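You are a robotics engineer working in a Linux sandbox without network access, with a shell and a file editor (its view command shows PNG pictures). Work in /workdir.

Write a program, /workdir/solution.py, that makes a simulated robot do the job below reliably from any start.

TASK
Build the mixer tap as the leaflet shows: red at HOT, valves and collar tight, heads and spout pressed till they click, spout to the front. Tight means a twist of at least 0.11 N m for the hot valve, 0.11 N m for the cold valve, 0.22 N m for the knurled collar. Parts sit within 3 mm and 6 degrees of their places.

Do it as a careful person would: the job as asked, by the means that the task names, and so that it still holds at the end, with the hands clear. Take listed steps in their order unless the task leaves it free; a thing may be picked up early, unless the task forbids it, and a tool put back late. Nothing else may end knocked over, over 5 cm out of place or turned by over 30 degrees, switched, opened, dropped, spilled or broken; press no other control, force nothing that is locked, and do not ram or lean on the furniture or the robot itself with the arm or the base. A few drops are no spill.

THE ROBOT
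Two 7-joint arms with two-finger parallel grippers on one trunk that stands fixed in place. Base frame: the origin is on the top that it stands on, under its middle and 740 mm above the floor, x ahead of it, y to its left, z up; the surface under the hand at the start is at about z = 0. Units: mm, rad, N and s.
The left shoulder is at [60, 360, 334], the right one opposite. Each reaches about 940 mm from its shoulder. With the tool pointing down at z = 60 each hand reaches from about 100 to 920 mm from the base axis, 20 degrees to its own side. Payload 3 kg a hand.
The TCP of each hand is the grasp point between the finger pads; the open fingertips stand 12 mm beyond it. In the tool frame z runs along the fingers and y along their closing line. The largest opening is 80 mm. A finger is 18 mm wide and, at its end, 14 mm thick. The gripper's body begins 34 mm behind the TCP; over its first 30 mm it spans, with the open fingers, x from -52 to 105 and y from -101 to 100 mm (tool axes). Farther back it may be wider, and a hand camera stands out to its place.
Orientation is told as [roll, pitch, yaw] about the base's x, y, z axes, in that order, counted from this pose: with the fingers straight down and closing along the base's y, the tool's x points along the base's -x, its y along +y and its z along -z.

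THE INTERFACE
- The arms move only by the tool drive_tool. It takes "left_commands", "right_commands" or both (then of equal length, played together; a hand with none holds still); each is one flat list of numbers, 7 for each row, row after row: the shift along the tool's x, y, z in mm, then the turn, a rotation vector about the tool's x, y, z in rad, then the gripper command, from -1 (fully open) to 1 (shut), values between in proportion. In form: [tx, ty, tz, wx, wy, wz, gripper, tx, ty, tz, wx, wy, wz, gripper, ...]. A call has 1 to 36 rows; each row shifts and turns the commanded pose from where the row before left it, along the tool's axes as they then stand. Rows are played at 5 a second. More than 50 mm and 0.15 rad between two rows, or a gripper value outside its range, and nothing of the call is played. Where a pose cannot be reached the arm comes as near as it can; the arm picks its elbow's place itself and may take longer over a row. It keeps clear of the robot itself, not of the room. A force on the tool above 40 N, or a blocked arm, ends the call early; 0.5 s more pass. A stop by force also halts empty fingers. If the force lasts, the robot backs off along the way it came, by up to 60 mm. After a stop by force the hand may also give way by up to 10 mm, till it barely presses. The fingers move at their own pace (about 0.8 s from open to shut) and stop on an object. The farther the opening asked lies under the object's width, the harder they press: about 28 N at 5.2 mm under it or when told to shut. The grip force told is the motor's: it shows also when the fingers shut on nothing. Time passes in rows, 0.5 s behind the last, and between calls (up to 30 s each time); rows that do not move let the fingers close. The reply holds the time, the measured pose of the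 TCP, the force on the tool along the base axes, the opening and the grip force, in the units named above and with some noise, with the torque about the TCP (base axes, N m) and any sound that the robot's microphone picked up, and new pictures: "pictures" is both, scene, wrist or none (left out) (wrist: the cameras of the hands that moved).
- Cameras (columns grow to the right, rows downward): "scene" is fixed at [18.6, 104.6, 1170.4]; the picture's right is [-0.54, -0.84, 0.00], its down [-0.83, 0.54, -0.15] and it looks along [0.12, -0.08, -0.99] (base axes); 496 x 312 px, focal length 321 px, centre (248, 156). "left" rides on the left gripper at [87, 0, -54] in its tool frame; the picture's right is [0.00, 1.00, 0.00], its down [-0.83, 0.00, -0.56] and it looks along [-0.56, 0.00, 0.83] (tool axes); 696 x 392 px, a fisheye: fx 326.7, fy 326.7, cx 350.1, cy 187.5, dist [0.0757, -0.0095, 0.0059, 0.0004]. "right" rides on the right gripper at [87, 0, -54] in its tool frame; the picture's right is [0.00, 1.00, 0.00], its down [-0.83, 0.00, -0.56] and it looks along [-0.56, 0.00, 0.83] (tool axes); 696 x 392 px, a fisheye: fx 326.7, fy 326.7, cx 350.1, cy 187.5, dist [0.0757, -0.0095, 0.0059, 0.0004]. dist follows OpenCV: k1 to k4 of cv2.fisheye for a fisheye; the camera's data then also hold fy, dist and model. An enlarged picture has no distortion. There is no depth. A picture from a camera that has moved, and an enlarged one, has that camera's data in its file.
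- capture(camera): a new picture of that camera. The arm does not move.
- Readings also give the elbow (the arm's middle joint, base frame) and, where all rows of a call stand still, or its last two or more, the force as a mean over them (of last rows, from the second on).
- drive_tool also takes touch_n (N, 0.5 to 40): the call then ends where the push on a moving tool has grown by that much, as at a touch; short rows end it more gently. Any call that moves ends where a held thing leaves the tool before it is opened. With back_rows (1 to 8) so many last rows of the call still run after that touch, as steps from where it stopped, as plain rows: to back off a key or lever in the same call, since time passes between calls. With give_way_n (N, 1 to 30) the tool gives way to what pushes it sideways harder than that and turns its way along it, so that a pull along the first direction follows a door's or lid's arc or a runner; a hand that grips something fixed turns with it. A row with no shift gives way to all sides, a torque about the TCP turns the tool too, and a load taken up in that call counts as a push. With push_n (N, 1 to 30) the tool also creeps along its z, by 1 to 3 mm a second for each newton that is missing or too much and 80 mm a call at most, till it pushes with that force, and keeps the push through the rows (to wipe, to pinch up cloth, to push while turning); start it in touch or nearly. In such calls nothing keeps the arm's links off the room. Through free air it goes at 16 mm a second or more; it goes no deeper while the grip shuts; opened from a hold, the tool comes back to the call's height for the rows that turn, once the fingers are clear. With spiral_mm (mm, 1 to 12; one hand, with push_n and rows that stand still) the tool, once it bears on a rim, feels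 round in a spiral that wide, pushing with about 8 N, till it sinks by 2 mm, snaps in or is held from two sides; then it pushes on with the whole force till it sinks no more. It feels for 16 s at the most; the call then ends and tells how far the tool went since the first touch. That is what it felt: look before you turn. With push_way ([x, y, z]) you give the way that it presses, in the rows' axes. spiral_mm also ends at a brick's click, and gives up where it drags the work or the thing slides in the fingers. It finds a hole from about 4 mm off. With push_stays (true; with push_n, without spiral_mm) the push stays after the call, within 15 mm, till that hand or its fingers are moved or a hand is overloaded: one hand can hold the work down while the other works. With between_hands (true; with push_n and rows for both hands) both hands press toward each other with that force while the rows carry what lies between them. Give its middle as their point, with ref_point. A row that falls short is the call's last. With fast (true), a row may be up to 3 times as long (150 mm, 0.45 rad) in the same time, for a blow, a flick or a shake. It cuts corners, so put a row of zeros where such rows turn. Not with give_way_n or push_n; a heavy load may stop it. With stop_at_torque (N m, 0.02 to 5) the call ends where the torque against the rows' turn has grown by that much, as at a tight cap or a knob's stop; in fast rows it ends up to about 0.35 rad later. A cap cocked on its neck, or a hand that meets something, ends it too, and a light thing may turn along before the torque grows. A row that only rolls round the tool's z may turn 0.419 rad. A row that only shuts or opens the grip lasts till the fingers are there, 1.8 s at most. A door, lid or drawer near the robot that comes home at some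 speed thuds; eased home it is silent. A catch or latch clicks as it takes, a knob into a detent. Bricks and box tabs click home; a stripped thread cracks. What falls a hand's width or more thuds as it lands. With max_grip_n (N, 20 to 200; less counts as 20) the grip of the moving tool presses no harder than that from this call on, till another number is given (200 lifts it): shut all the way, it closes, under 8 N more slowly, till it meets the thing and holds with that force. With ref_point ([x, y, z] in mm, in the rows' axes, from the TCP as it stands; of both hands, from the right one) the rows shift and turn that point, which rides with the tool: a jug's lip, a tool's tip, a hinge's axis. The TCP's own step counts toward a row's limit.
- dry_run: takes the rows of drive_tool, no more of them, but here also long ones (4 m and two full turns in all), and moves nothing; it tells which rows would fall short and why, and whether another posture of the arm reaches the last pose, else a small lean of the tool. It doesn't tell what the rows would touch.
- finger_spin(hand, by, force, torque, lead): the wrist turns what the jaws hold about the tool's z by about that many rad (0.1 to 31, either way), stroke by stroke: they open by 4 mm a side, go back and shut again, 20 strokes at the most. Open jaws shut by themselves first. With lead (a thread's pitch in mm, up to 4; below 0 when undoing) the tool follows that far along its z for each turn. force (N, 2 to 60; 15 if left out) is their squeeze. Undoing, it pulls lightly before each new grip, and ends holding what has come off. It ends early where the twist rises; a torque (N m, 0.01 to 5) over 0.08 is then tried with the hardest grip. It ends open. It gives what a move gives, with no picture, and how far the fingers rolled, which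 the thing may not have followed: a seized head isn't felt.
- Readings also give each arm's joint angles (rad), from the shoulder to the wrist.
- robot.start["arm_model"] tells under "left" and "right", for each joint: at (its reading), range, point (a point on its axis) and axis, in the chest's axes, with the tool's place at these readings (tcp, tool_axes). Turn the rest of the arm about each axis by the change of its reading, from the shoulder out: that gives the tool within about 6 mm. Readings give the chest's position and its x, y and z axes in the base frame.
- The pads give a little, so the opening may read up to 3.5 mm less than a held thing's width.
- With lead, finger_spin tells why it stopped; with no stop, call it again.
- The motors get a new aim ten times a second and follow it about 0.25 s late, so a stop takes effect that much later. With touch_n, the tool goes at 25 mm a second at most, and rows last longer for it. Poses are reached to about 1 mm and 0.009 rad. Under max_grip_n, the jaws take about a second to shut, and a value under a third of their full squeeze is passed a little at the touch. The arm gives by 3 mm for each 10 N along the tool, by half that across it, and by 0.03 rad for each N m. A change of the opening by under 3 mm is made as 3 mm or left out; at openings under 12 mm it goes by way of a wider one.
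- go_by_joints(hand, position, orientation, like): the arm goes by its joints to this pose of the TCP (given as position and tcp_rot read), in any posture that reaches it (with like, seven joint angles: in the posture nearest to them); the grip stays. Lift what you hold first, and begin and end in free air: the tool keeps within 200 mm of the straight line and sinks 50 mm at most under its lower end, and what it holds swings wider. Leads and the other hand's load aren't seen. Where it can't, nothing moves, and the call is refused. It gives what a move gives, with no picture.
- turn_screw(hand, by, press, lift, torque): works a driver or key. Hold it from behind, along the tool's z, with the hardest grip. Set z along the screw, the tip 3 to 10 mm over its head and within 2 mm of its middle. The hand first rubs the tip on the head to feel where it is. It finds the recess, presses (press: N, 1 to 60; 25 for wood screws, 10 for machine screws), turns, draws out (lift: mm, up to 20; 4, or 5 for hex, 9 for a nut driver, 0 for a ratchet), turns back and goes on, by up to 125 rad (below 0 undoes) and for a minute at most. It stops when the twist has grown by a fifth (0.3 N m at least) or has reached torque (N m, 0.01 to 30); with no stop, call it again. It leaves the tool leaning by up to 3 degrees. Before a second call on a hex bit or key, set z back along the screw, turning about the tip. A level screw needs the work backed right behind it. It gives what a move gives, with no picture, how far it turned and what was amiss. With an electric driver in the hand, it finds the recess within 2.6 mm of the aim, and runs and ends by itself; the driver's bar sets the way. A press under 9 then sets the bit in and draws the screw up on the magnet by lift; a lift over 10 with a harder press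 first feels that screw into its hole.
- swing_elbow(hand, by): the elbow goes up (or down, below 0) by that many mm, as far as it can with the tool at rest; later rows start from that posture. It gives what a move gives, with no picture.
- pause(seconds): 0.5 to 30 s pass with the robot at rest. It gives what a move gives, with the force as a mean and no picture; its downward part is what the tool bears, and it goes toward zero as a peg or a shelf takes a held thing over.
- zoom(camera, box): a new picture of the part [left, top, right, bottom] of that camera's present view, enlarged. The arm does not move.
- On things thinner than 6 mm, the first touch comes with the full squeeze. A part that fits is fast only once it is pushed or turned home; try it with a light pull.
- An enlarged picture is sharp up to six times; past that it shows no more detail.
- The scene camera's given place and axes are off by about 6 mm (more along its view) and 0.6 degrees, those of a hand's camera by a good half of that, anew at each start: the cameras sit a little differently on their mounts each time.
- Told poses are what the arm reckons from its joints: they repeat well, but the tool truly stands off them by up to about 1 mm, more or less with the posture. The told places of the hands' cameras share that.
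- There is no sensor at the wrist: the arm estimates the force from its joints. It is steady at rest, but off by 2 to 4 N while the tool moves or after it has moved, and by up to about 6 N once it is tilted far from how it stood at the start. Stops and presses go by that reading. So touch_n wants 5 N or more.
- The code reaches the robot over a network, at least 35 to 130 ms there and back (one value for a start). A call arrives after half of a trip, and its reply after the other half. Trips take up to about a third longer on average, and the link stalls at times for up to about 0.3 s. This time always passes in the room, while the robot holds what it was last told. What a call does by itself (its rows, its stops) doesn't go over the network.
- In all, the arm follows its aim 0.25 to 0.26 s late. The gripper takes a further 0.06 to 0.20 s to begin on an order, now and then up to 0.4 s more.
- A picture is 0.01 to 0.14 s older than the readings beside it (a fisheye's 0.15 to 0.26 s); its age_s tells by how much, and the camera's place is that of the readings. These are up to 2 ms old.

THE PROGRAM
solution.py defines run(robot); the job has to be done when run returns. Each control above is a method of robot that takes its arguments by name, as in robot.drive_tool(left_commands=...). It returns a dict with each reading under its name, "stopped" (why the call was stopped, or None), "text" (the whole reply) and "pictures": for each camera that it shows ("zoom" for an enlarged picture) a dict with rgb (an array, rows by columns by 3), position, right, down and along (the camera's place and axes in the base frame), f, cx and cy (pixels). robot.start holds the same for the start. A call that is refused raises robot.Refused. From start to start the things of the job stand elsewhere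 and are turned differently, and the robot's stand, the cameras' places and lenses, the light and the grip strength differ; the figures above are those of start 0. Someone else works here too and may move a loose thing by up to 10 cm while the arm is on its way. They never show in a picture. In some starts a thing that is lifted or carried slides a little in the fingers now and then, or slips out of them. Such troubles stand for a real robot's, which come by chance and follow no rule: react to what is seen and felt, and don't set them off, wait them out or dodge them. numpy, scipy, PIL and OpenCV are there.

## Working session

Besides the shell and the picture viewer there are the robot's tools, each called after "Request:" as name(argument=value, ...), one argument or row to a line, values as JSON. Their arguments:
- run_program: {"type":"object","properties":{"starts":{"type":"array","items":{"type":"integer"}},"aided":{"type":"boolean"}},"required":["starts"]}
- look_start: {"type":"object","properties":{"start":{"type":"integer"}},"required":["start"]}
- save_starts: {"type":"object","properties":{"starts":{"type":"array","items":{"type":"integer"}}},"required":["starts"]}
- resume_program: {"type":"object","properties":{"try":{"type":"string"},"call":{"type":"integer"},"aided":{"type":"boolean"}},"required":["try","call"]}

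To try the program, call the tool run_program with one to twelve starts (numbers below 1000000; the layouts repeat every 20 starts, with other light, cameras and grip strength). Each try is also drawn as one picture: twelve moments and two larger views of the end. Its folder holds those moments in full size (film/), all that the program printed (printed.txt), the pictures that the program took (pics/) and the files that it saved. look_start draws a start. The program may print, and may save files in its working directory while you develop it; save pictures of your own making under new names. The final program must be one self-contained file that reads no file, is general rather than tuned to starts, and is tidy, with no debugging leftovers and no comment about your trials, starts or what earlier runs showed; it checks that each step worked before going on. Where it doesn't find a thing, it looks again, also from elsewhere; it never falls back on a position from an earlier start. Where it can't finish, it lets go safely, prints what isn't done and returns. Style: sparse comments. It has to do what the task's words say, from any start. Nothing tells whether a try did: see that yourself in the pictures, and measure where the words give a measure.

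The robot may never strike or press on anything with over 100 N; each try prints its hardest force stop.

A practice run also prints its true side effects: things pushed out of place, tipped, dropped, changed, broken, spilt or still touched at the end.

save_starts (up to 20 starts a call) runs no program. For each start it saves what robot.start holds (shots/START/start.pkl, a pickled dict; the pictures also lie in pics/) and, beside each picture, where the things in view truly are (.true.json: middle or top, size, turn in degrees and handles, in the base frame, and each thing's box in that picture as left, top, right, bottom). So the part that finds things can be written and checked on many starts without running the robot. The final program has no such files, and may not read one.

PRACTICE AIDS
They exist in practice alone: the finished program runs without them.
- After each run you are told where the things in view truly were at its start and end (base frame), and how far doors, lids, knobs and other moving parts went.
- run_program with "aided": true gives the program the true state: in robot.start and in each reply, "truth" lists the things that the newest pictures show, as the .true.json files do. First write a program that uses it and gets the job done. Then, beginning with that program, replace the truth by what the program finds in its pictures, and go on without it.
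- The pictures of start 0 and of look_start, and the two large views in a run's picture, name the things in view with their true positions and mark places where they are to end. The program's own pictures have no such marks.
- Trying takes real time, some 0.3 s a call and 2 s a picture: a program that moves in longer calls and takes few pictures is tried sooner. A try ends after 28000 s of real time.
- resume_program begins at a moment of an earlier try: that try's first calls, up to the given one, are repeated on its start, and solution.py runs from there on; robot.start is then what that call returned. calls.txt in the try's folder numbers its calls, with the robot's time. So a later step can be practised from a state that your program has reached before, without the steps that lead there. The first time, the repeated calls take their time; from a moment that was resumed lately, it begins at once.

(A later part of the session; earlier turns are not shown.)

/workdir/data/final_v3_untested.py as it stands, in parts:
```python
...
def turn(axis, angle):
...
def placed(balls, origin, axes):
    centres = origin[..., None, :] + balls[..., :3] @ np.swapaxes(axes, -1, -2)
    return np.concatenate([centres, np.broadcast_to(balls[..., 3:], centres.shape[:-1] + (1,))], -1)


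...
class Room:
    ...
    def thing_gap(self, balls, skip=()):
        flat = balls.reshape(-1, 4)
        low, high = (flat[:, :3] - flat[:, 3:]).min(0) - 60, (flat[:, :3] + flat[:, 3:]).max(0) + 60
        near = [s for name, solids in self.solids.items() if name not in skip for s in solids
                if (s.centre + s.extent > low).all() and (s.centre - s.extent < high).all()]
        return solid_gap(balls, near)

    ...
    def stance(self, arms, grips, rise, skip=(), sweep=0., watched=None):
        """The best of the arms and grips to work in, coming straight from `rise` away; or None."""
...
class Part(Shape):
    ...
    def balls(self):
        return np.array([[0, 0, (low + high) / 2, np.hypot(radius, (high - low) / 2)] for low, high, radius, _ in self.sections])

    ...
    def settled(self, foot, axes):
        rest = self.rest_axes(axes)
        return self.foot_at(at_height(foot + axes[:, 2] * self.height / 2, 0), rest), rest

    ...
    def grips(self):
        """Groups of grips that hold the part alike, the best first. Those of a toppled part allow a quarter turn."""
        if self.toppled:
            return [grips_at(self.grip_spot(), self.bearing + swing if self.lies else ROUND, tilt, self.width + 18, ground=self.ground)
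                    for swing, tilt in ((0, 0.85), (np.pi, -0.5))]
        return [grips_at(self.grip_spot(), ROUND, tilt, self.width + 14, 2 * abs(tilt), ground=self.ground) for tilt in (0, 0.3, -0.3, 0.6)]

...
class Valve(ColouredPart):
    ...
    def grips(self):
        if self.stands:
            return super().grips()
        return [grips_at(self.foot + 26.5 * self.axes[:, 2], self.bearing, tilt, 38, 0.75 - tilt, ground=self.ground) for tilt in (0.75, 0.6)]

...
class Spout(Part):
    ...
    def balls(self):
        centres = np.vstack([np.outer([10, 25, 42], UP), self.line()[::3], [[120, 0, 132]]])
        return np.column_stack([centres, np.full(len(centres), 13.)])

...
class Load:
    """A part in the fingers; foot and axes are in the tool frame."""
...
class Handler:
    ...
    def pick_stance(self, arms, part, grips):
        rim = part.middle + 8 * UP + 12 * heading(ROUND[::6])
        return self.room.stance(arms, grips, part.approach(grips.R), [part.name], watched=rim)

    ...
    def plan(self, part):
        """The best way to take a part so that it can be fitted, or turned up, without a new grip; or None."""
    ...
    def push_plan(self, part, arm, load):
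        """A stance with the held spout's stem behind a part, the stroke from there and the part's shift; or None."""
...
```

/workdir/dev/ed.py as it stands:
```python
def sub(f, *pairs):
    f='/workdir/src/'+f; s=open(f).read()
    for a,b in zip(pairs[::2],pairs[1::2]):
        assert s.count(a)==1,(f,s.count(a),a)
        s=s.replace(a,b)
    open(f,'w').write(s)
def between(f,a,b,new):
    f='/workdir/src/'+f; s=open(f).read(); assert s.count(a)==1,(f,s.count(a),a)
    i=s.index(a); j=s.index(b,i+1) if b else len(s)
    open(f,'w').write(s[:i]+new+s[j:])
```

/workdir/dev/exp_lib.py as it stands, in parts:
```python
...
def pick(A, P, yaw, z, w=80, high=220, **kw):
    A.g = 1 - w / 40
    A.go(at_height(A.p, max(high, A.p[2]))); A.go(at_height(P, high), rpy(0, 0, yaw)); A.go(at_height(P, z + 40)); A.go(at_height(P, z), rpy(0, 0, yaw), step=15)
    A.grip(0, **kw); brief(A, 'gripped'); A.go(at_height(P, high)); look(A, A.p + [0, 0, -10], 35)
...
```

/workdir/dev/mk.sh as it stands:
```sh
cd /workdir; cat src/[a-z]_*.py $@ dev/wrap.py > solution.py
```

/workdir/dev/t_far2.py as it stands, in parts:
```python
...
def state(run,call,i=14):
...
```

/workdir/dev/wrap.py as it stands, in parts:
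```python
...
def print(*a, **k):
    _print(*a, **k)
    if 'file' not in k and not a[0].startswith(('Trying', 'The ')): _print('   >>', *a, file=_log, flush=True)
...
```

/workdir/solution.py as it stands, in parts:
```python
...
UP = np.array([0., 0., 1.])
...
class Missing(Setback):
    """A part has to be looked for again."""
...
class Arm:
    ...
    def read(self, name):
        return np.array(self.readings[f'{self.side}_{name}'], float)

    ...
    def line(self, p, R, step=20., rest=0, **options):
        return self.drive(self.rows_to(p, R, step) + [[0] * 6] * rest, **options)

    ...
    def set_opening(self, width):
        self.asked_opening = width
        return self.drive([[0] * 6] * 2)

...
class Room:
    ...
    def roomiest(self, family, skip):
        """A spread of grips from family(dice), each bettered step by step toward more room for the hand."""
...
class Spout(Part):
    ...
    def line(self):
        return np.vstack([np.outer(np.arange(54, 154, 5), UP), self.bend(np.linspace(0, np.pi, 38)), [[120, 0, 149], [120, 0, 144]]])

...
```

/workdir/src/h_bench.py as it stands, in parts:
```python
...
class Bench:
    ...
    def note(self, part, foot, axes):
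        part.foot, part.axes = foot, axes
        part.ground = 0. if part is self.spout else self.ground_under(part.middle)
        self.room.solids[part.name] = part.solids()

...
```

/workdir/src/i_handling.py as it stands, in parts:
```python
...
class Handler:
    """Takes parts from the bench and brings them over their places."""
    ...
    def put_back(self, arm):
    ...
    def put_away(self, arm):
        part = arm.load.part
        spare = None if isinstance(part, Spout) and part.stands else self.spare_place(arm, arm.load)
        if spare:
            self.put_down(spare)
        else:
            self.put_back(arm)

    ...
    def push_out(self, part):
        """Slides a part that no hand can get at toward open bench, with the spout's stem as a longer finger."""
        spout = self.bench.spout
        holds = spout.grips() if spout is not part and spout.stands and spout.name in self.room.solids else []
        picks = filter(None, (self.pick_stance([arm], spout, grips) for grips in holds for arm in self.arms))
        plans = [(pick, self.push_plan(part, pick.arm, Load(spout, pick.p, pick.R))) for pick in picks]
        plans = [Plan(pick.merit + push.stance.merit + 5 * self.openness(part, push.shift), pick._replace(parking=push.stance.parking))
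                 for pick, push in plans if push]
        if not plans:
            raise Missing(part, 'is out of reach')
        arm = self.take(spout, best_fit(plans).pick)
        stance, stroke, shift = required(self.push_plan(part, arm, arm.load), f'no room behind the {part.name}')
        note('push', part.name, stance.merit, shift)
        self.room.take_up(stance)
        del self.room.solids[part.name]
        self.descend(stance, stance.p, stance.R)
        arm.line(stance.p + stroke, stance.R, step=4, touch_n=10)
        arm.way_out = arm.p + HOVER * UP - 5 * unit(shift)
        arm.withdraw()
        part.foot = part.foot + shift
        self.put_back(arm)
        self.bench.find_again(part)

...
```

Request:
run_program(
  starts=[140,141,142,143,144,145,146,147,148,149,150,151],
)

```text
start 140: the program ran to its end; ended at 1305 s after 788 calls; force stops 0; side effects: none; picture: runs/068_start140/film.png
truly, at the start (base frame, mm): valve shroud middle [186.0, 77.0, 22.0], turned -69.0 degrees; valve shroud middle [210.0, 495.0, 22.0], turned -96.0 degrees; spout bush middle [124.0, 192.0, 13.0], turned 69.0 degrees; hot valve middle [384.0, 489.0, 11.0], turned -19.0 degrees; hot tap head middle [366.0, -278.0, 16.0], turned 123.0 degrees; cold valve middle [315.0, 363.0, 33.0], turned -90.0 degrees; cold tap head middle [250.0, -230.0, 16.0], turned 176.0 degrees; knurled collar middle [193.0, 6.0, 10.0], turned -77.0 degrees; swan neck spout middle [317.0, -150.0, 115.0], turned -90.0 degrees; leaflet middle [578.0, 74.0, 133.0], turned -93.0 degrees
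truly, at the end (base frame, mm): valve shroud middle [276.0, 190.0, 104.0], turned 138.0 degrees; valve shroud middle [275.0, 11.0, 104.0], turned 174.0 degrees; spout bush middle [275.0, 100.0, 103.0], turned 52.0 degrees; hot valve middle [275.0, 190.0, 113.0], turned -100.0 degrees; hot tap head middle [275.0, 190.0, 143.0], turned -73.0 degrees; cold valve middle [275.0, 10.0, 113.0], turned -106.0 degrees; cold tap head middle [275.0, 10.0, 143.0], turned -50.0 degrees; knurled collar middle [275.0, 100.0, 109.0], turned 9.0 degrees; swan neck spout middle [216.0, 100.0, 195.0], turned -90.0 degrees
The cold valve is tight at 0.52 N m.
The hot valve is tight at 0.48 N m.
Trying again: no free way for the right arm.
Trying again: the collar has moved.
The collar is tight at 0.62 N m.

start 141: the program ran to its end; ended at 1198 s after 732 calls; force stops 0; side effects: none; picture: runs/068_start141/film.png
truly, at the start (base frame, mm): valve shroud middle [223.0, 540.0, 22.0], turned -171.0 degrees; valve shroud middle [175.0, 674.0, 22.0], turned 5.0 degrees; spout bush middle [394.0, 243.0, 13.0], turned -30.0 degrees; hot valve middle [299.0, 621.0, 11.0], turned 109.0 degrees; hot tap head middle [369.0, -164.0, 16.0], turned -91.0 degrees; cold valve middle [315.0, 463.0, 33.0], turned -90.0 degrees; cold tap head middle [143.0, -167.0, 16.0], turned 18.0 degrees; knurled collar middle [95.0, 51.0, 10.0], turned -73.0 degrees; swan neck spout middle [317.0, -50.0, 115.0], turned -90.0 degrees; leaflet middle [588.0, 275.0, 133.0], turned -93.0 degrees
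truly, at the end (base frame, mm): valve shroud middle [275.0, 110.0, 104.0], turned -141.0 degrees; valve shroud middle [275.0, 290.0, 104.0], turned -100.0 degrees; spout bush middle [275.0, 200.0, 103.0], turned -61.0 degrees; hot valve middle [275.0, 290.0, 113.0], turned -90.0 degrees; hot tap head middle [275.0, 290.0, 143.0], turned -31.0 degrees; cold valve middle [275.0, 110.0, 113.0], turned -159.0 degrees; cold tap head middle [275.0, 110.0, 143.0], turned -117.0 degrees; knurled collar middle [275.0, 200.0, 109.0], turned -17.0 degrees; swan neck spout middle [216.0, 200.0, 195.0], turned -89.0 degrees
The cold valve is tight at 0.61 N m.
The hot valve is tight at 0.73 N m.
The collar is tight at 0.63 N m.

start 142: the program ran to its end; ended at 1333 s after 769 calls; force stops 0; side effects: none; picture: runs/068_start142/film.png
truly, at the start (base frame, mm): valve shroud middle [112.0, 108.0, 22.0], turned 117.0 degrees; valve shroud middle [384.0, 203.0, 22.0], turned -145.0 degrees; spout bush middle [148.0, 224.0, 13.0], turned -162.0 degrees; hot valve middle [442.0, 341.0, 11.0], turned 73.0 degrees; hot tap head middle [400.0, -371.0, 16.0], turned -119.0 degrees; cold valve middle [315.0, 263.0, 33.0], turned -90.0 degrees; cold tap head middle [289.0, -351.0, 16.0], turned -76.0 degrees; knurled collar middle [131.0, -226.0, 10.0], turned -77.0 degrees; swan neck spout middle [317.0, -250.0, 115.0], turned -90.0 degrees; leaflet middle [594.0, 8.0, 133.0], turned -71.0 degrees
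truly, at the end (base frame, mm): valve shroud middle [276.0, -89.0, 104.0], turned 86.0 degrees; valve shroud middle [275.0, 91.0, 104.0], turned 50.0 degrees; spout bush middle [275.0, 0.0, 102.0], turned -119.0 degrees; hot valve middle [275.0, 90.0, 113.0], turned -29.0 degrees; hot tap head middle [275.0, 90.0, 143.0], turned -164.0 degrees; cold valve middle [275.0, -90.0, 113.0], turned 136.0 degrees; cold tap head middle [275.0, -90.0, 143.0], turned 30.0 degrees; knurled collar middle [275.0, 0.0, 109.0], turned -127.0 degrees; swan neck spout middle [216.0, 0.0, 195.0], turned -90.0 degrees
The cold valve is tight at 0.66 N m.
The hot valve is tight at 0.75 N m.
The collar is tight at 1.03 N m.

start 143: the program ran to its end; ended at 1266 s after 758 calls; force stops 0; side effects: none; picture: runs/068_start143/film.png
truly, at the start (base frame, mm): valve shroud middle [416.0, 249.0, 22.0], turned -103.0 degrees; valve shroud middle [420.0, 374.0, 22.0], turned 26.0 degrees; spout bush middle [124.0, 577.0, 13.0], turned -53.0 degrees; hot valve middle [315.0, 518.0, 33.0], turned -90.0 degrees; hot tap head middle [311.0, -173.0, 16.0], turned -98.0 degrees; cold valve middle [329.0, 398.0, 12.0], turned 39.0 degrees; cold tap head middle [195.0, -134.0, 16.0], turned 166.0 degrees; swan neck spout middle [317.0, -50.0, 115.0], turned -90.0 degrees; leaflet middle [578.0, 194.0, 133.0], turned -94.0 degrees
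truly, at the end (base frame, mm): valve shroud middle [274.0, 111.0, 104.0], turned -133.0 degrees; valve shroud middle [275.0, 290.0, 104.0], turned 92.0 degrees; spout bush middle [275.0, 200.0, 102.0], turned 171.0 degrees; hot valve middle [275.0, 290.0, 113.0], turned -105.0 degrees; hot tap head middle [275.0, 290.0, 143.0], turned -112.0 degrees; cold valve middle [275.0, 110.0, 113.0], turned -79.0 degrees; cold tap head middle [275.0, 110.0, 143.0], turned 165.0 degrees; knurled collar middle [275.0, 200.0, 109.0], turned -134.0 degrees; swan neck spout middle [216.0, 200.0, 195.0], turned -90.0 degrees
The hot valve is tight at 0.38 N m.
The cold valve is tight at 0.50 N m.
The collar is tight at 0.59 N m.

start 144: the program ran to its end; ended at 1352 s after 751 calls; force stops 0; side effects: none; picture: runs/068_start144/film.png
truly, at the start (base frame, mm): valve shroud middle [95.0, 95.0, 22.0], turned 105.0 degrees; valve shroud middle [366.0, 206.0, 22.0], turned -32.0 degrees; spout bush middle [92.0, 179.0, 13.0], turned -63.0 degrees; hot valve middle [333.0, 481.0, 11.0], turned 149.0 degrees; hot tap head middle [296.0, -206.0, 16.0], turned -81.0 degrees; cold valve middle [315.0, 363.0, 33.0], turned -90.0 degrees; cold tap head middle [121.0, -114.0, 16.0], turned 153.0 degrees; knurled collar middle [137.0, -42.0, 10.0], turned -76.0 degrees; swan neck spout middle [317.0, -150.0, 115.0], turned -90.0 degrees; leaflet middle [608.0, 133.0, 133.0], turned -91.0 degrees; thread tape reel middle [740.0, -410.0, 8.0], turned -90.0 degrees
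truly, at the end (base frame, mm): valve shroud middle [275.0, 191.0, 104.0], turned 88.0 degrees; valve shroud middle [276.0, 11.0, 104.0], turned -52.0 degrees; spout bush middle [275.0, 100.0, 102.0], turned -78.0 degrees; hot valve middle [275.0, 190.0, 113.0], turned -105.0 degrees; hot tap head middle [275.0, 190.0, 143.0], turned 82.0 degrees; cold valve middle [275.0, 10.0, 113.0], turned -105.0 degrees; cold tap head middle [275.0, 10.0, 143.0], turned 138.0 degrees; knurled collar middle [275.0, 100.0, 109.0], turned -155.0 degrees; swan neck spout middle [216.0, 100.0, 195.0], turned -90.0 degrees
The cold valve is tight at 0.65 N m.
The hot valve is tight at 0.61 N m.
Trying again: the hot head is not where it was.
The collar is tight at 0.81 N m.

start 145: the program ran to its end; ended at 1246 s after 711 calls; force stops 0; side effects: none; picture: runs/068_start145/film.png
truly, at the start (base frame, mm): valve shroud middle [68.0, 150.0, 22.0], turned -161.0 degrees; valve shroud middle [412.0, 377.0, 22.0], turned -7.0 degrees; spout bush middle [490.0, 432.0, 13.0], turned -74.0 degrees; hot valve middle [254.0, 569.0, 11.0], turned -175.0 degrees; hot tap head middle [381.0, -260.0, 16.0], turned -114.0 degrees; cold valve middle [315.0, 363.0, 33.0], turned -90.0 degrees; cold tap head middle [268.0, -224.0, 16.0], turned -55.0 degrees; knurled collar middle [125.0, -97.0, 10.0], turned -106.0 degrees; swan neck spout middle [317.0, -150.0, 115.0], turned -90.0 degrees; leaflet middle [544.0, 96.0, 133.0], turned -85.0 degrees; thread tape reel middle [740.0, -410.0, 8.0], turned -90.0 degrees
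truly, at the end (base frame, mm): valve shroud middle [275.0, 10.0, 104.0], turned -176.0 degrees; valve shroud middle [275.0, 189.0, 104.0], turned -23.0 degrees; spout bush middle [275.0, 100.0, 102.0], turned -118.0 degrees; hot valve middle [275.0, 190.0, 113.0], turned -117.0 degrees; hot tap head middle [275.0, 190.0, 143.0], turned -130.0 degrees; cold valve middle [275.0, 10.0, 113.0], turned -112.0 degrees; cold tap head middle [275.0, 10.0, 143.0], turned -40.0 degrees; knurled collar middle [275.0, 100.0, 109.0], turned 27.0 degrees; swan neck spout middle [216.0, 100.0, 195.0], turned -90.0 degrees
The cold valve is tight at 0.41 N m.
The hot valve is tight at 0.53 N m.
The collar is tight at 0.54 N m.

start 146: the program ran to its end; ended at 1275 s after 713 calls; force stops 0; side effects: none; picture: runs/068_start146/film.png
truly, at the start (base frame, mm): valve shroud middle [375.0, 291.0, 22.0], turned -36.0 degrees; valve shroud middle [210.0, 319.0, 22.0], turned 98.0 degrees; spout bush middle [211.0, 563.0, 13.0], turned 146.0 degrees; hot valve middle [315.0, 418.0, 33.0], turned -90.0 degrees; hot tap head middle [326.0, -248.0, 16.0], turned -87.0 degrees; cold valve middle [315.0, 363.0, 33.0], turned -90.0 degrees; cold tap head middle [206.0, -273.0, 16.0], turned -114.0 degrees; knurled collar middle [105.0, -38.0, 10.0], turned -125.0 degrees; swan neck spout middle [317.0, -150.0, 115.0], turned -90.0 degrees; leaflet middle [566.0, 40.0, 133.0], turned -76.0 degrees
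truly, at the end (base frame, mm): valve shroud middle [275.0, 191.0, 104.0], turned -51.0 degrees; valve shroud middle [275.0, 10.0, 104.0], turned 9.0 degrees; spout bush middle [275.0, 100.0, 103.0], turned 159.0 degrees; hot valve middle [275.0, 190.0, 113.0], turned -103.0 degrees; hot tap head middle [275.0, 190.0, 143.0], turned -101.0 degrees; cold valve middle [275.0, 10.0, 113.0], turned -112.0 degrees; cold tap head middle [275.0, 10.0, 143.0], turned -98.0 degrees; knurled collar middle [275.0, 100.0, 109.0], turned 170.0 degrees; swan neck spout middle [216.0, 99.0, 195.0], turned -89.0 degrees
The hot valve is tight at 0.52 N m.
The cold valve is tight at 0.76 N m.
Trying again: no free way for the right arm.
The collar is tight at 0.73 N m.

start 147: the program ran to its end; ended at 1638 s after 878 calls; force stops 0; side effects: none; picture: runs/068_start147/film.png
truly, at the start (base frame, mm): valve shroud middle [371.0, 166.0, 22.0], turned 5.0 degrees; valve shroud middle [149.0, 253.0, 22.0], turned -2.0 degrees; spout bush middle [110.0, 122.0, 13.0], turned -8.0 degrees; hot valve middle [315.0, 418.0, 33.0], turned -90.0 degrees; hot tap head middle [431.0, -225.0, 16.0], turned -89.0 degrees; cold valve middle [315.0, 363.0, 33.0], turned -90.0 degrees; cold tap head middle [134.0, -128.0, 16.0], turned -127.0 degrees; knurled collar middle [161.0, 11.0, 10.0], turned -90.0 degrees; swan neck spout middle [317.0, -150.0, 115.0], turned -90.0 degrees; leaflet middle [543.0, 196.0, 133.0], turned -86.0 degrees; thread tape reel middle [740.0, -410.0, 8.0], turned -90.0 degrees
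truly, at the end (base frame, mm): valve shroud middle [274.0, 191.0, 104.0], turned -10.0 degrees; valve shroud middle [274.0, 10.0, 104.0], turned -114.0 degrees; hot tap head middle [275.0, 190.0, 143.0], turned -103.0 degrees; cold tap head middle [275.0, 10.0, 143.0], turned -141.0 degrees; knurled collar middle [275.0, 100.0, 109.0], turned 16.0 degrees; swan neck spout middle [216.0, 100.0, 195.0], turned -90.0 degrees
The hot valve is tight at 0.43 N m.
The cold valve is tight at 0.71 N m.
Trying again: the cold head is not where it was.
The collar is tight at 0.72 N m.
Trying again: the spout did not go home.
Trying again: the spout did not go home.
Trying again: the spout is not where it was.

start 148: the program ran to its end; ended at 3443 s after 2171 calls; force stops 0; side effects: none; picture: runs/068_start148/film.png
truly, at the start (base frame, mm): valve shroud middle [206.0, 161.0, 22.0], turned 167.0 degrees; valve shroud middle [60.0, -102.0, 22.0], turned 144.0 degrees; spout bush middle [415.0, -68.0, 13.0], turned -124.0 degrees; hot valve middle [315.0, 118.0, 33.0], turned -90.0 degrees; hot tap head middle [358.0, -571.0, 16.0], turned -51.0 degrees; cold valve middle [306.0, -29.0, 11.0], turned 95.0 degrees; cold tap head middle [267.0, -551.0, 16.0], turned -105.0 degrees; knurled collar middle [185.0, -334.0, 10.0], turned -56.0 degrees; swan neck spout middle [317.0, -450.0, 115.0], turned -90.0 degrees; leaflet middle [609.0, -101.0, 133.0], turned -78.0 degrees
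truly, at the end (base frame, mm): valve shroud middle [275.0, -110.0, 104.0], turned 17.0 degrees; valve shroud middle [275.0, -291.0, 104.0], turned -96.0 degrees; spout bush middle [275.0, -200.0, 103.0], turned -139.0 degrees; hot tap head middle [275.0, -110.0, 143.0], turned 69.0 degrees; cold tap head middle [275.0, -290.0, 143.0], turned -48.0 degrees; knurled collar middle [182.0, -322.0, 10.0], turned -55.0 degrees; swan neck spout middle [395.0, -463.0, 13.0], turned 107.0 degrees
Trying again: the hot valve slipped out of the fingers.
The hot valve is tight at 0.66 N m.
Trying again: no room at the cold valve.
Trying again: the cold valve has moved.
The cold valve is tight at 0.76 N m.
Trying again: the spout slipped out of the fingers.
Trying again: the collar is out of reach.
Trying again: the collar has moved.
Trying again: the collar was not between the fingers.
Trying again: the collar is out of reach.
Trying again: the collar is not where it was.
Trying again: the collar is not where it was.
Trying again: the collar has moved.
Trying again: the collar is not where it was.
Trying again: the collar has moved.
Trying again: the collar slipped out of the fingers.
Trying again: the collar is out of reach.
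Trying again: the collar is out of reach.
Trying again: the collar is out of reach.
Trying again: the collar has moved.
Trying again: the collar has moved.
Trying again: the right hand met something.
Stopped: the collar has moved. Not fitted: collar, spout.

start 149: the program ran to its end; ended at 1312 s after 740 calls; force stops 0; side effects: none; picture: runs/068_start149/film.png
truly, at the start (base frame, mm): valve shroud middle [419.0, 509.0, 22.0], turned 150.0 degrees; valve shroud middle [188.0, 248.0, 22.0], turned 68.0 degrees; spout bush middle [230.0, 473.0, 13.0], turned -71.0 degrees; hot valve middle [432.0, 604.0, 11.0], turned 81.0 degrees; hot tap head middle [454.0, -111.0, 16.0], turned 149.0 degrees; cold valve middle [315.0, 463.0, 33.0], turned -90.0 degrees; cold tap head middle [182.0, -153.0, 16.0], turned -88.0 degrees; knurled collar middle [114.0, 73.0, 10.0], turned -117.0 degrees; swan neck spout middle [317.0, -50.0, 115.0], turned -90.0 degrees; leaflet middle [559.0, 233.0, 133.0], turned -91.0 degrees
truly, at the end (base frame, mm): valve shroud middle [275.0, 109.0, 104.0], turned 117.0 degrees; valve shroud middle [274.0, 291.0, 104.0], turned -16.0 degrees; spout bush middle [275.0, 200.0, 103.0], turned -164.0 degrees; hot valve middle [275.0, 290.0, 113.0], turned -92.0 degrees; hot tap head middle [275.0, 290.0, 143.0], turned 178.0 degrees; cold valve middle [275.0, 110.0, 113.0], turned -158.0 degrees; cold tap head middle [275.0, 110.0, 143.0], turned -133.0 degrees; knurled collar middle [275.0, 200.0, 109.0], turned 19.0 degrees; swan neck spout middle [216.0, 200.0, 195.0], turned -90.0 degrees
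The cold valve is tight at 0.55 N m.
The hot valve is tight at 0.59 N m.
The collar is tight at 0.47 N m.

start 150: the program ran to its end; ended at 1288 s after 792 calls; force stops 0; side effects: none; picture: runs/068_start150/film.png
truly, at the start (base frame, mm): valve shroud middle [220.0, 111.0, 22.0], turned 141.0 degrees; valve shroud middle [135.0, 174.0, 22.0], turned 104.0 degrees; spout bush middle [190.0, 245.0, 13.0], turned 91.0 degrees; hot valve middle [315.0, 218.0, 33.0], turned -90.0 degrees; hot tap head middle [395.0, -475.0, 16.0], turned -170.0 degrees; cold valve middle [300.0, 100.0, 11.0], turned 53.0 degrees; cold tap head middle [279.0, -442.0, 16.0], turned -69.0 degrees; knurled collar middle [85.0, -204.0, 10.0], turned -58.0 degrees; swan neck spout middle [317.0, -350.0, 115.0], turned -90.0 degrees; leaflet middle [565.0, -156.0, 133.0], turned -76.0 degrees
truly, at the end (base frame, mm): valve shroud middle [275.0, -9.0, 104.0], turned 126.0 degrees; valve shroud middle [275.0, -190.0, 104.0], turned -151.0 degrees; spout bush middle [275.0, -100.0, 102.0], turned 167.0 degrees; hot valve middle [275.0, -10.0, 113.0], turned -127.0 degrees; hot tap head middle [275.0, -10.0, 143.0], turned 160.0 degrees; cold valve middle [275.0, -190.0, 113.0], turned 34.0 degrees; cold tap head middle [275.0, -190.0, 143.0], turned 51.0 degrees; knurled collar middle [275.0, -100.0, 109.0], turned -23.0 degrees; swan neck spout middle [216.0, -100.0, 195.0], turned -90.0 degrees
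The hot valve is tight at 0.73 N m.
The cold valve is tight at 0.72 N m.
Trying again: the cold shroud is not where it was.
The collar is tight at 0.94 N m.

start 151: the program ran to its end; ended at 1351 s after 794 calls; force stops 0; side effects: none; picture: runs/068_start151/film.png
truly, at the start (base frame, mm): valve shroud middle [392.0, 424.0, 22.0], turned -35.0 degrees; valve shroud middle [188.0, 137.0, 22.0], turned 74.0 degrees; spout bush middle [375.0, 196.0, 13.0], turned -87.0 degrees; hot valve middle [311.0, 382.0, 11.0], turned -110.0 degrees; hot tap head middle [310.0, -334.0, 16.0], turned -98.0 degrees; cold valve middle [315.0, 263.0, 33.0], turned -90.0 degrees; cold tap head middle [222.0, -330.0, 16.0], turned -120.0 degrees; knurled collar middle [174.0, -141.0, 10.0], turned -93.0 degrees; swan neck spout middle [317.0, -250.0, 115.0], turned -90.0 degrees; leaflet middle [589.0, 77.0, 133.0], turned -105.0 degrees; thread tape reel middle [740.0, -510.0, 8.0], turned -90.0 degrees
truly, at the end (base frame, mm): valve shroud middle [275.0, -91.0, 104.0], turned -125.0 degrees; valve shroud middle [275.0, 90.0, 104.0], turned -167.0 degrees; spout bush middle [275.0, 0.0, 102.0], turned -130.0 degrees; hot valve middle [275.0, 90.0, 113.0], turned 31.0 degrees; hot tap head middle [275.0, 90.0, 143.0], turned -113.0 degrees; cold valve middle [275.0, -90.0, 113.0], turned 135.0 degrees; cold tap head middle [275.0, -90.0, 143.0], turned 52.0 degrees; knurled collar middle [275.0, 0.0, 109.0], turned 56.0 degrees; swan neck spout middle [216.0, 0.0, 195.0], turned -90.0 degrees
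The cold valve is tight at 0.78 N m.
The hot valve is tight at 0.82 N m.
The collar is tight at 0.95 N m.
```

View /workdir/runs/068_start148/film.png

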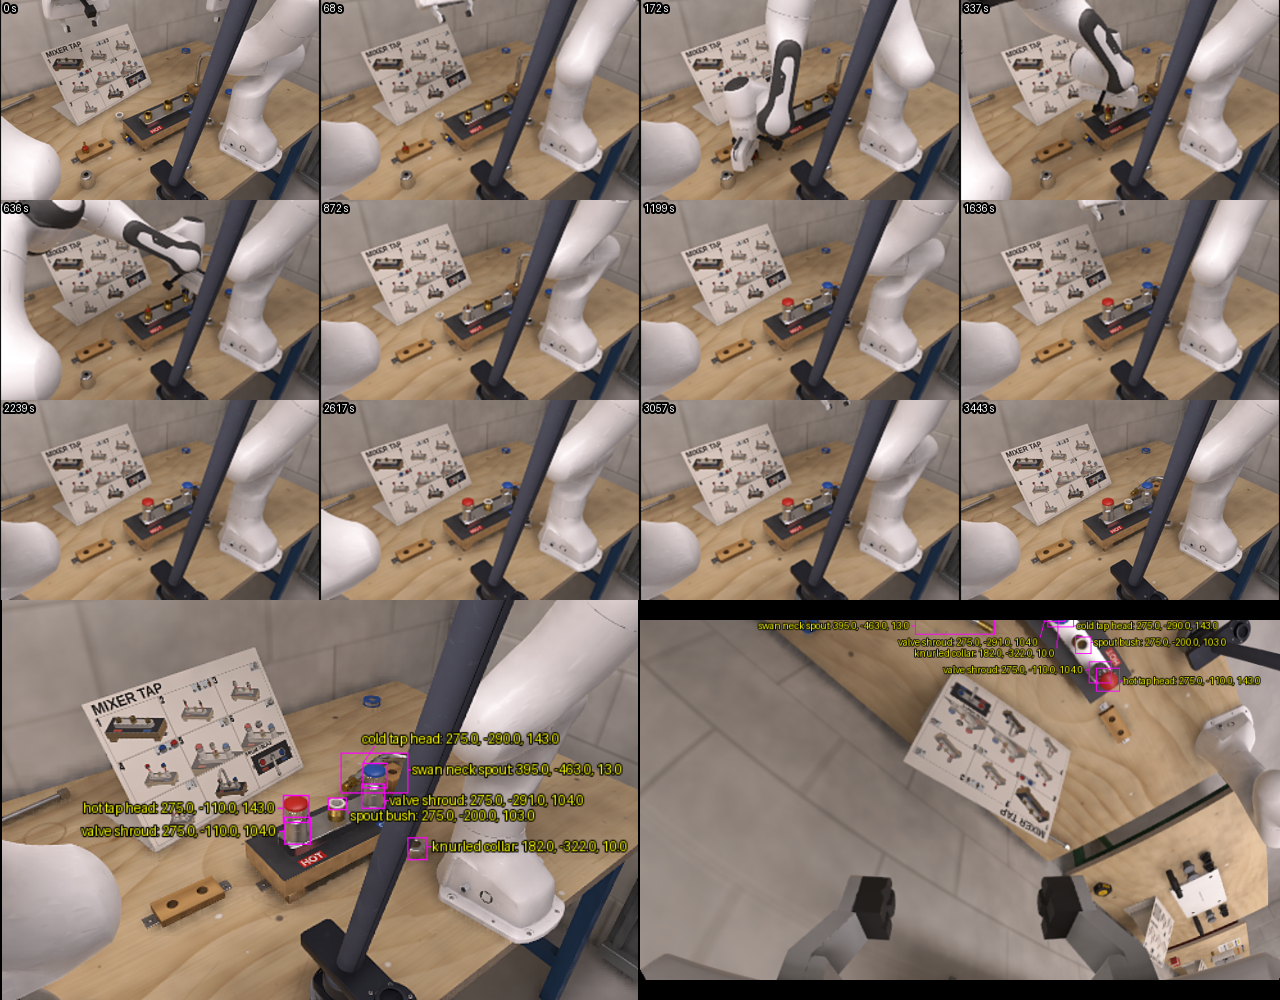

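```bash
cd /workdir; for d in $(ls -d runs/*_start{8,28,48,68,88,108,128} 2>/dev/null | tail -12); do echo "== $d $(grep -c . $d/printed.txt)"; [ -f $d/log.txt ] && grep -E "# (=====|push|move_out|SETBACK|DONE) .*(collar|spout)" $d/log.txt | cut -c5-70 | tr '\n' ';' | cut -c1-600; echo; done; grep -n -A22 "def awkward_grips" src/f_parts.py | head -80
```

```text
== runs/036_start8 0
 ===== collar None; push collar -1.64 [-20.71  77.27   0.  ]; ===== collar None; push collar -2.14 [-20.71  77.27   0.  ]; ===== collar -0.49; SETBACK the collar is not where it was; ===== collar -0.84; DONE collar [ 275.36 -199.69   99.4 ] ([275.0, -200.0, 109.0], 60; ===== spout -0.23; DONE spout [ 274.59 -198.63   83.12] ([216.0, -199.0, 195.0], -91;

== runs/038_start8 0

== runs/041_start8 1
 ===== collar None; SETBACK no room behind the collar; ===== collar None; SETBACK no room behind the collar; ===== collar None; push collar -3.24 [ -0. -80.   0.]; ===== collar None; push collar -2.35 [-7.76 28.98  0.  ]; ===== collar None; SETBACK no hand can get at the collar; ===== collar None; SETBACK no hand can get at the collar; ===== collar None; SETBACK no hand can get at the collar; ===== collar None; SETBACK no hand can get at the collar; ===== collar None; SETBACK no hand can get at the collar; ===== collar None; SETBACK no hand can get at the collar;

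== runs/042_start28 0
 ===== collar None; push collar -1.28 [-20.71  77.27   0.  ]; ===== collar None; push collar -0.59 [-20.71  77.27   0.  ]; ===== collar -0.61; DONE collar [ 275.57 -199.95   99.9 ] ([275.0, -200.0, 109.0], -1; ===== spout -0.16; DONE spout [ 275.09 -199.97   80.83] ([216.0, -200.0, 195.0], -90;

== runs/042_start8 0
 ===== collar None; push collar -1.09 [ -0. -80.   0.]; ===== collar None; push collar -0.57 [ 20.71 -77.27   0.  ]; ===== collar None; push collar -0.58 [ 20.71 -77.27   0.  ]; ===== collar None; push collar -0.6 [ 20.71 -77.27   0.  ]; ===== collar None; push collar -0.65 [ 20.71 -77.27   0.  ]; ===== collar None; push collar -0.78 [ 20.71 -77.27   0.  ]; SETBACK the spout does not go back to its place; ===== collar None; push collar -0.68 [ 20.71 -77.27   0.  ]; SETBACK the spout does not go back to its place; ===== collar None; push collar -0.67 [ 20.71 -77.27   0.  ]; ===== collar -2.31; 

== runs/043_start48 1

== runs/044_start48 0
 ===== collar None; push collar -3.09 [ 0. 80.  0.]; ===== collar None; push collar -1.65 [-20.71  77.27   0.  ]; ===== collar None; move_out collar -2.11; ===== collar -0.12; DONE collar [ 275.65 -199.98   99.5 ] ([275.0, -200.0, 109.0], 82; ===== spout -0.21; DONE spout [ 274.59 -200.21   80.84] ([216.0, -200.0, 195.0], -90;

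== runs/047_start68 0
 ===== collar None; ===== collar None; ===== collar None; push collar -0.75 [ 0. 55.  0.]; ===== collar None; ===== collar None; ===== collar None; push collar -0.94 [-20.71  77.27   0.  ]; ===== collar None; move_out collar -1.47; SETBACK the collar slipped out of the fingers; ===== collar -0.1; move_out collar -0.1; ===== collar -0.46; move_out collar -0.46; ===== collar -0.59; DONE collar [ 274.98 -199.81   99.5 ] ([275.0, -200.0, 109.0], -1; ===== spout -0.22; DONE spout [ 275.11 -198.95   81.77] ([216.0, -200.0, 195.0], -90;

== runs/051_start108 1

== runs/057_start88 19

== runs/058_start88 5
 ===== collar None; ===== collar None; ===== collar None; push collar -1.36 [-20.71  77.27   0.  ]; ===== collar None; ===== collar None; ===== collar None; push collar -0.55 [-40.    69.28   0.  ]; ===== collar -1.02; DONE collar [ 275.43 -200.15   99.6 ] ([275.0, -200.0, 109.0], 26; ===== spout -0.14; DONE spout [ 275.81 -198.6    79.99] ([216.0, -200.0, 195.0], -90;

== runs/065_start128 5
 ===== collar None; ===== collar None; ===== collar None; push collar -1.04 [-14.24  53.13   0.  ]; ===== collar None; ===== collar None; ===== collar None; push collar -1.04 [-40.    69.28   0.  ]; ===== collar None; move_out collar -2.23; ===== collar -0.13; DONE collar [ 274.98 -200.21   99.2 ] ([275.0, -200.0, 109.0], -1; ===== spout -0.19; DONE spout [ 274.9  -200.78   80.92] ([216.0, -200.0, 195.0], -90;

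183:    def awkward_grips(self, dice):
184-        """All sorts of holds, good enough to move the part to a better spot."""
185-        if not self.lies:
186-            yaw, tilt, lean, rise = between(dice, [0, -0.7, -0.15, 0], [2 * np.pi, 0.9, 0.15, self.leeway])
187-            spots = self.grip_spot() + np.outer(rise - self.width / 2 * abs(lean), UP)
188-            return grips_at(spots, yaw, tilt, self.width + 9 + 20 * abs(lean), abs(tilt) + 5 * abs(lean) + rise / 8, lean, ground=self.ground)
189-        holds, highest = np.array(self.side_holds()), self.middle[2] - self.ground - 7
190-        choice, tilt, skew, aside, rise = between(dice, [0, -0.6, -1, -8, 0], [len(holds) - 0.01, 0.8, 1, 8, highest])
191-        penalty, along, across, opening = holds[choice.astype(int)].T
192-        skew = np.where(across == 0, 0.4, 0.1) * skew
193-        yaw = self.bearing + across + skew + np.pi * (choice % 1 > 0.5)
194-        return grips_at(self.foot + np.outer(along, self.axes[:, 2]), yaw, tilt, opening + 15 * abs(skew),
195-                        penalty + abs(tilt) + 3 * abs(skew) + abs(aside) / 10 + rise / 8, aside=aside, ground=self.ground + rise)
196-
197-    def rests(self, view, pixel):
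198-        """The ways it may rest at a spot of a picture: (pose, guesses, spread) for each."""
199-        return [(upright(self.ground), [view.on_level(pixel, self.ground + self.height - 2)[:2]], [3, 3])]
200-
201-    def identify(self, view, pixel):
202-        return best_fit(self.fit(view, *rest) for rest in self.rests(view, pixel))
203-
204-    def fit(self, view, pose, guesses, spread):
205-        return self.trace(view, pose, guesses[0], spread, 7, sure=(DARK, LIGHT))
--
400:    def awkward_grips(self, dice):
401-        line = self.foot + self.line() @ self.axes.T
402-        along = unit(np.gradient(line, axis=0))
403-        choice, tilt = between(dice, [8, -0.4], [36, 0.7])
404-        i = choice.astype(int)
405-        yaw = np.arctan2(along[i, 1], along[i, 0]) + np.pi * (choice % 1 > 0.5)
406-        return grips_at(line[i], yaw, tilt, 40, abs(i - 19) / 15 + abs(tilt) + 3 * abs(along[i, 2]))
407-
408-    def approach(self, R):
409-        return R[..., 2] * [-170, -170, -60] if self.stands else super().approach(R)
410-
411-    def rest_axes(self, axes):
412-        return turn(2, np.arctan2(axes[1, 0], axes[0, 0])) @ turn(0, np.copysign(np.pi / 2, axes[2, 1]))
413-
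414-    @staticmethod
415-    def hides_stem(foot, axes):
416-        """Whether a hold lies in the bend, so that the hand's camera cannot see past it."""
417-        return -foot @ axes[:, 2] > 153 and abs(axes[1, 1]) > 0.3
418-
419-    def marks(self, eye):
420-        centres = self.line()
421-        along, sight = unit(np.gradient(centres, axis=0)), eye - centres
422-        across = np.cross(along, sight)
```

```bash
cd /workdir; sed -n '/^class Spout/,/^class Load/p' src/f_parts.py | sed -n 1,45p | cut -c1-170; ls runs/065_start128/state*; grep -n -E "# (=====|push|move_out|SETBACK|DONE)" runs/065_start128/log.txt | tail -22 | cut -c1-90
```

```text
class Spout(Part):
    """Its own x axis points to the outlet."""
    sections = ((0, 39, 10, PLAIN), (39, 48, 14, PLAIN), (48, 154, 11, PLAIN))
    rings = ((45.4, 13.8, LIGHT, ROUND), (48.3, 10.9, DARK, ROUND))
    width, grip_height, lift = 22, 146, 60
    play, guesses = np.array([2, 0.5, 2, 0.08, 0.08, 0.15]), 20000
    entry, rest, home, clicks = 119, 81, 81, True

    @staticmethod
    def bend(angles):
        return np.stack([60 - 60 * np.cos(angles), 0 * angles, 154 + 60 * np.sin(angles)], -1)

    def line(self):
        return np.vstack([np.outer(np.arange(54, 154, 5), UP), self.bend(np.linspace(0, np.pi, 38)), [[120, 0, 149], [120, 0, 144]]])

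    def balls(self):
        centres = np.vstack([np.outer([10, 25, 42], UP), self.line()[::3], [[120, 0, 132]]])
        return np.column_stack([centres, np.full(len(centres), 13.)])

    def solids(self):
        corners = np.vstack([[0, 0, 10], self.bend(np.linspace(0, np.pi, 7)), [120, 0, 130]]) @ self.axes.T + self.foot
        return [rod(a, b, 14) for a, b in zip(corners, corners[1:])]

    def grips(self):
        if self.stands:
            ways = [(np.pi + swing, 0.7, penalty) for swing, penalty in ((1.05, 0), (-1.05, 0), (0.6, 0.4), (-0.6, 0.4), (0, 0.9))]
        else:
            ways = [(side * np.pi / 2, tilt, 0) for tilt in (-0.9, -1.3, 1.15, 1.4) for side in (1, -1)]
        holds = [grips_at(self.grip_height * UP, yaw, tilt, 44, penalty) for yaw, tilt, penalty in ways]
        return [hold._replace(p=self.foot + (hold.p - 5 * self.lies * hold.R[..., 2]) @ self.axes.T, R=self.axes @ hold.R) for hold in holds]

    def awkward_grips(self, dice):
        line = self.foot + self.line() @ self.axes.T
        along = unit(np.gradient(line, axis=0))
        choice, tilt = between(dice, [8, -0.4], [36, 0.7])
        i = choice.astype(int)
        yaw = np.arctan2(along[i, 1], along[i, 0]) + np.pi * (choice % 1 > 0.5)
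        return grips_at(line[i], yaw, tilt, 40, abs(i - 19) / 15 + abs(tilt) + 3 * abs(along[i, 2]))

    def approach(self, R):
        return R[..., 2] * [-170, -170, -60] if self.stands else super().approach(R)

    def rest_axes(self, axes):
        return turn(2, np.arctan2(axes[1, 0], axes[0, 0])) @ turn(0, np.copysign(np.pi / 2, axes[2, 1]))

runs/065_start128/state_124.pkl
runs/065_start128/state_259.pkl
runs/065_start128/state_295.pkl
runs/065_start128/state_433.pkl
runs/065_start128/state_463.pkl
runs/065_start128/state_495.pkl
runs/065_start128/state_502.pkl
runs/065_start128/state_546.pkl
runs/065_start128/state_584.pkl
runs/065_start128/state_629.pkl
runs/065_start128/state_886.pkl
471:   # ===== hot head -0.77
479:   # SETBACK the hot head is not where it was
487:   # ===== hot head -0.73
522:   # DONE hot head [ 274.87 -110.74  126.3 ] ([275.0, -110.0, 143.0], 22.0, 0, [126.0,
523:   # ===== cold head -1.65
562:   # DONE cold head [ 274.78 -290.36  126.7 ] ([275.0, -290.0, 143.0], -45.0, 0, [126.
563:   # ===== bush -0.16
609:   # DONE bush [ 274.98 -200.21   90.4 ] ([275.0, -200.0, 103.0], -138.0, 0, [90.0, 11
611:   # ===== collar None
612:   # ===== collar None
613:   # ===== collar None
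632:   # push collar -1.04 [-14.24  53.13   0.  ]
660:   # ===== collar None
661:   # ===== collar None
662:   # ===== collar None
681:   # push collar -1.04 [-40.    69.28   0.  ]
714:   # ===== collar None
715:   # move_out collar -2.23
748:   # ===== collar -0.13
883:   # DONE collar [ 274.98 -200.21   99.2 ] ([275.0, -200.0, 109.0], -113.0, 0, [99.0, 
885:   # ===== spout -0.19
919:   # DONE spout [ 274.9  -200.78   80.92] ([216.0, -200.0, 195.0], -90.0, 0, [82.0, 30
```

```bash
cd /workdir/dev; cat > t_push2.py <<'E'
from t_far2 import *
import time
B,parts=state('065_start128',584,8)
part,spout=parts['collar'],parts['spout']; H=B.hands
print(part.foot,spout.foot,[p.name for p in B.bench.loose])
rng=np.random.default_rng(0)
for k in range(10):
    ax=turn(2,rng.uniform(0,6.28))@turn(0,rng.choice([-1,1])*np.pi/2)
    mid=np.array([rng.uniform(420,520),rng.uniform(-650,-480),12])
    foot=mid-ax@[60,0,110]
    B.bench.note(spout,*spout.settled(foot,ax)); t=time.time()
    if B.room.thing_gap(placed(spout.balls(),spout.foot,spout.axes),['spout'])<0: continue
    picks=list(filter(None,(H.pick_stance([arm],spout,g) for g in spout.grips() for arm in H.arms)))
    plans=[(pick,H.push_plan(part,pick.arm,Load(spout,pick.p,pick.R))) for pick in picks]
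    pl=H.plan(spout)
    print(k,len(picks),[(p.arm.side[0],round(float(p.merit),1),push and (round(float(push.stance.merit),1),push.shift.round()[:2].tolist())) for p,push in plans],'fit',pl and round(pl.merit,1),round(time.time()-t))
E
python t_push2.py
```

```text
[ 184.25 -332.06    0.  ] [ 379.5  -445.93    3.  ] ['bush', 'collar', 'spout']
0 4 [('r', -0.6, (-1.0, [-0.0, -80.0])), ('r', -0.2, (-0.8, [0.0, 30.0])), ('r', -0.7, (-1.3, [-0.0, -80.0])), ('r', -0.1, (-0.8, [-8.0, 29.0]))] fit -2.0 35
1 4 [('r', -0.1, (-0.7, [-21.0, 77.0])), ('r', -0.1, (-0.6, [0.0, 30.0])), ('r', -0.3, (-0.6, [0.0, 80.0])), ('r', -0.3, (-0.4, [0.0, 30.0]))] fit -0.4 32
3 4 [('r', -0.1, (-1.0, [-0.0, -80.0])), ('r', -0.1, (-0.5, [0.0, 30.0])), ('r', -0.1, (-0.3, [-14.0, 53.0])), ('r', -0.1, (-0.4, [0.0, 30.0]))] fit -2.1 36
4 2 [('r', -0.2, (-0.9, [0.0, 55.0])), ('r', -0.1, (-0.3, [0.0, 30.0]))] fit -2.1 20
5 4 [('r', -0.2, (-1.0, [-0.0, -80.0])), ('r', -0.2, (-0.5, [0.0, 30.0])), ('r', -0.1, (-0.3, [-21.0, 77.0])), ('r', -0.1, (-0.3, [0.0, 30.0]))] fit -0.2 31
7 3 [('r', -0.1, (-0.4, [0.0, 30.0])), ('r', -0.6, (-0.4, [-14.0, 53.0])), ('r', -0.3, (-0.3, [0.0, 30.0]))] fit -2.0 33
8 2 [('r', -0.2, (-0.4, [0.0, 30.0])), ('r', -0.1, (-1.0, [0.0, 30.0]))] fit -2.1 26
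9 4 [('r', -0.1, (-0.8, [0.0, 80.0])), ('r', -0.1, (-0.5, [-8.0, 29.0])), ('r', -0.1, (-0.5, [-14.0, 53.0])), ('r', -0.1, (-0.8, [0.0, 30.0]))] fit -2.0 35
```

```bash
cd /workdir/dev; cat > /tmp/e.py <<'E'
from ed import *
sub('i_handling.py',
'''spout is not part and spout.stands and spout.name in self.room.solids else []''','''spout is not part and spout.name in self.room.solids else []''',
'''        part.foot = part.foot + shift
        self.put_back(arm)
''','''        part.foot = part.foot + shift
        self.put_away(arm)
''')
E
PYTHONPATH=. python /tmp/e.py
cat > t_push3.py <<'E'
from t_far2 import *
for call in (124,584):
    B,parts=state('065_start128',call,8)
    part=parts['collar']; H=B.hands
    print(call,[(lambda pk: pk and round(pk.merit,1))(H.pick_stance(H.arms,part,B.room.roomiest(part.awkward_grips,[part.name]))) for _ in range(4)])
E
python t_push3.py
cat > t_dropsp.py <<'E'

_take = Handler.take
def _take_and_drop(self, part, stance):
    arm = _take(self, part, stance)
    if isinstance(part, Spout) and part.stands and not hasattr(self, 'dropped'):
        self.dropped = True
        load = arm.load
        foot = arm.p + arm.R @ load.foot
        arm.line(arm.p + [110, -30, 0], arm.R, step=10)
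        arm.line(arm.p + [0, 0, 25 - foot[2]], arm.R, step=10, touch_n=10)
        arm.load = None
        part.foot = arm.p + arm.R @ load.foot
        arm.set_opening(80)
        arm.line(arm.p + 120 * UP, arm.R)
        raise Missing(part, 'was dropped for a test')
    return arm
Handler.take = _take_and_drop
E
cd ..; sh dev/mk.sh dev/t_dropsp.py; python -c "import ast;ast.parse(open('solution.py').read())"
```

```text
124 [None, None, None, None]
584 [None, None, None, None]
```

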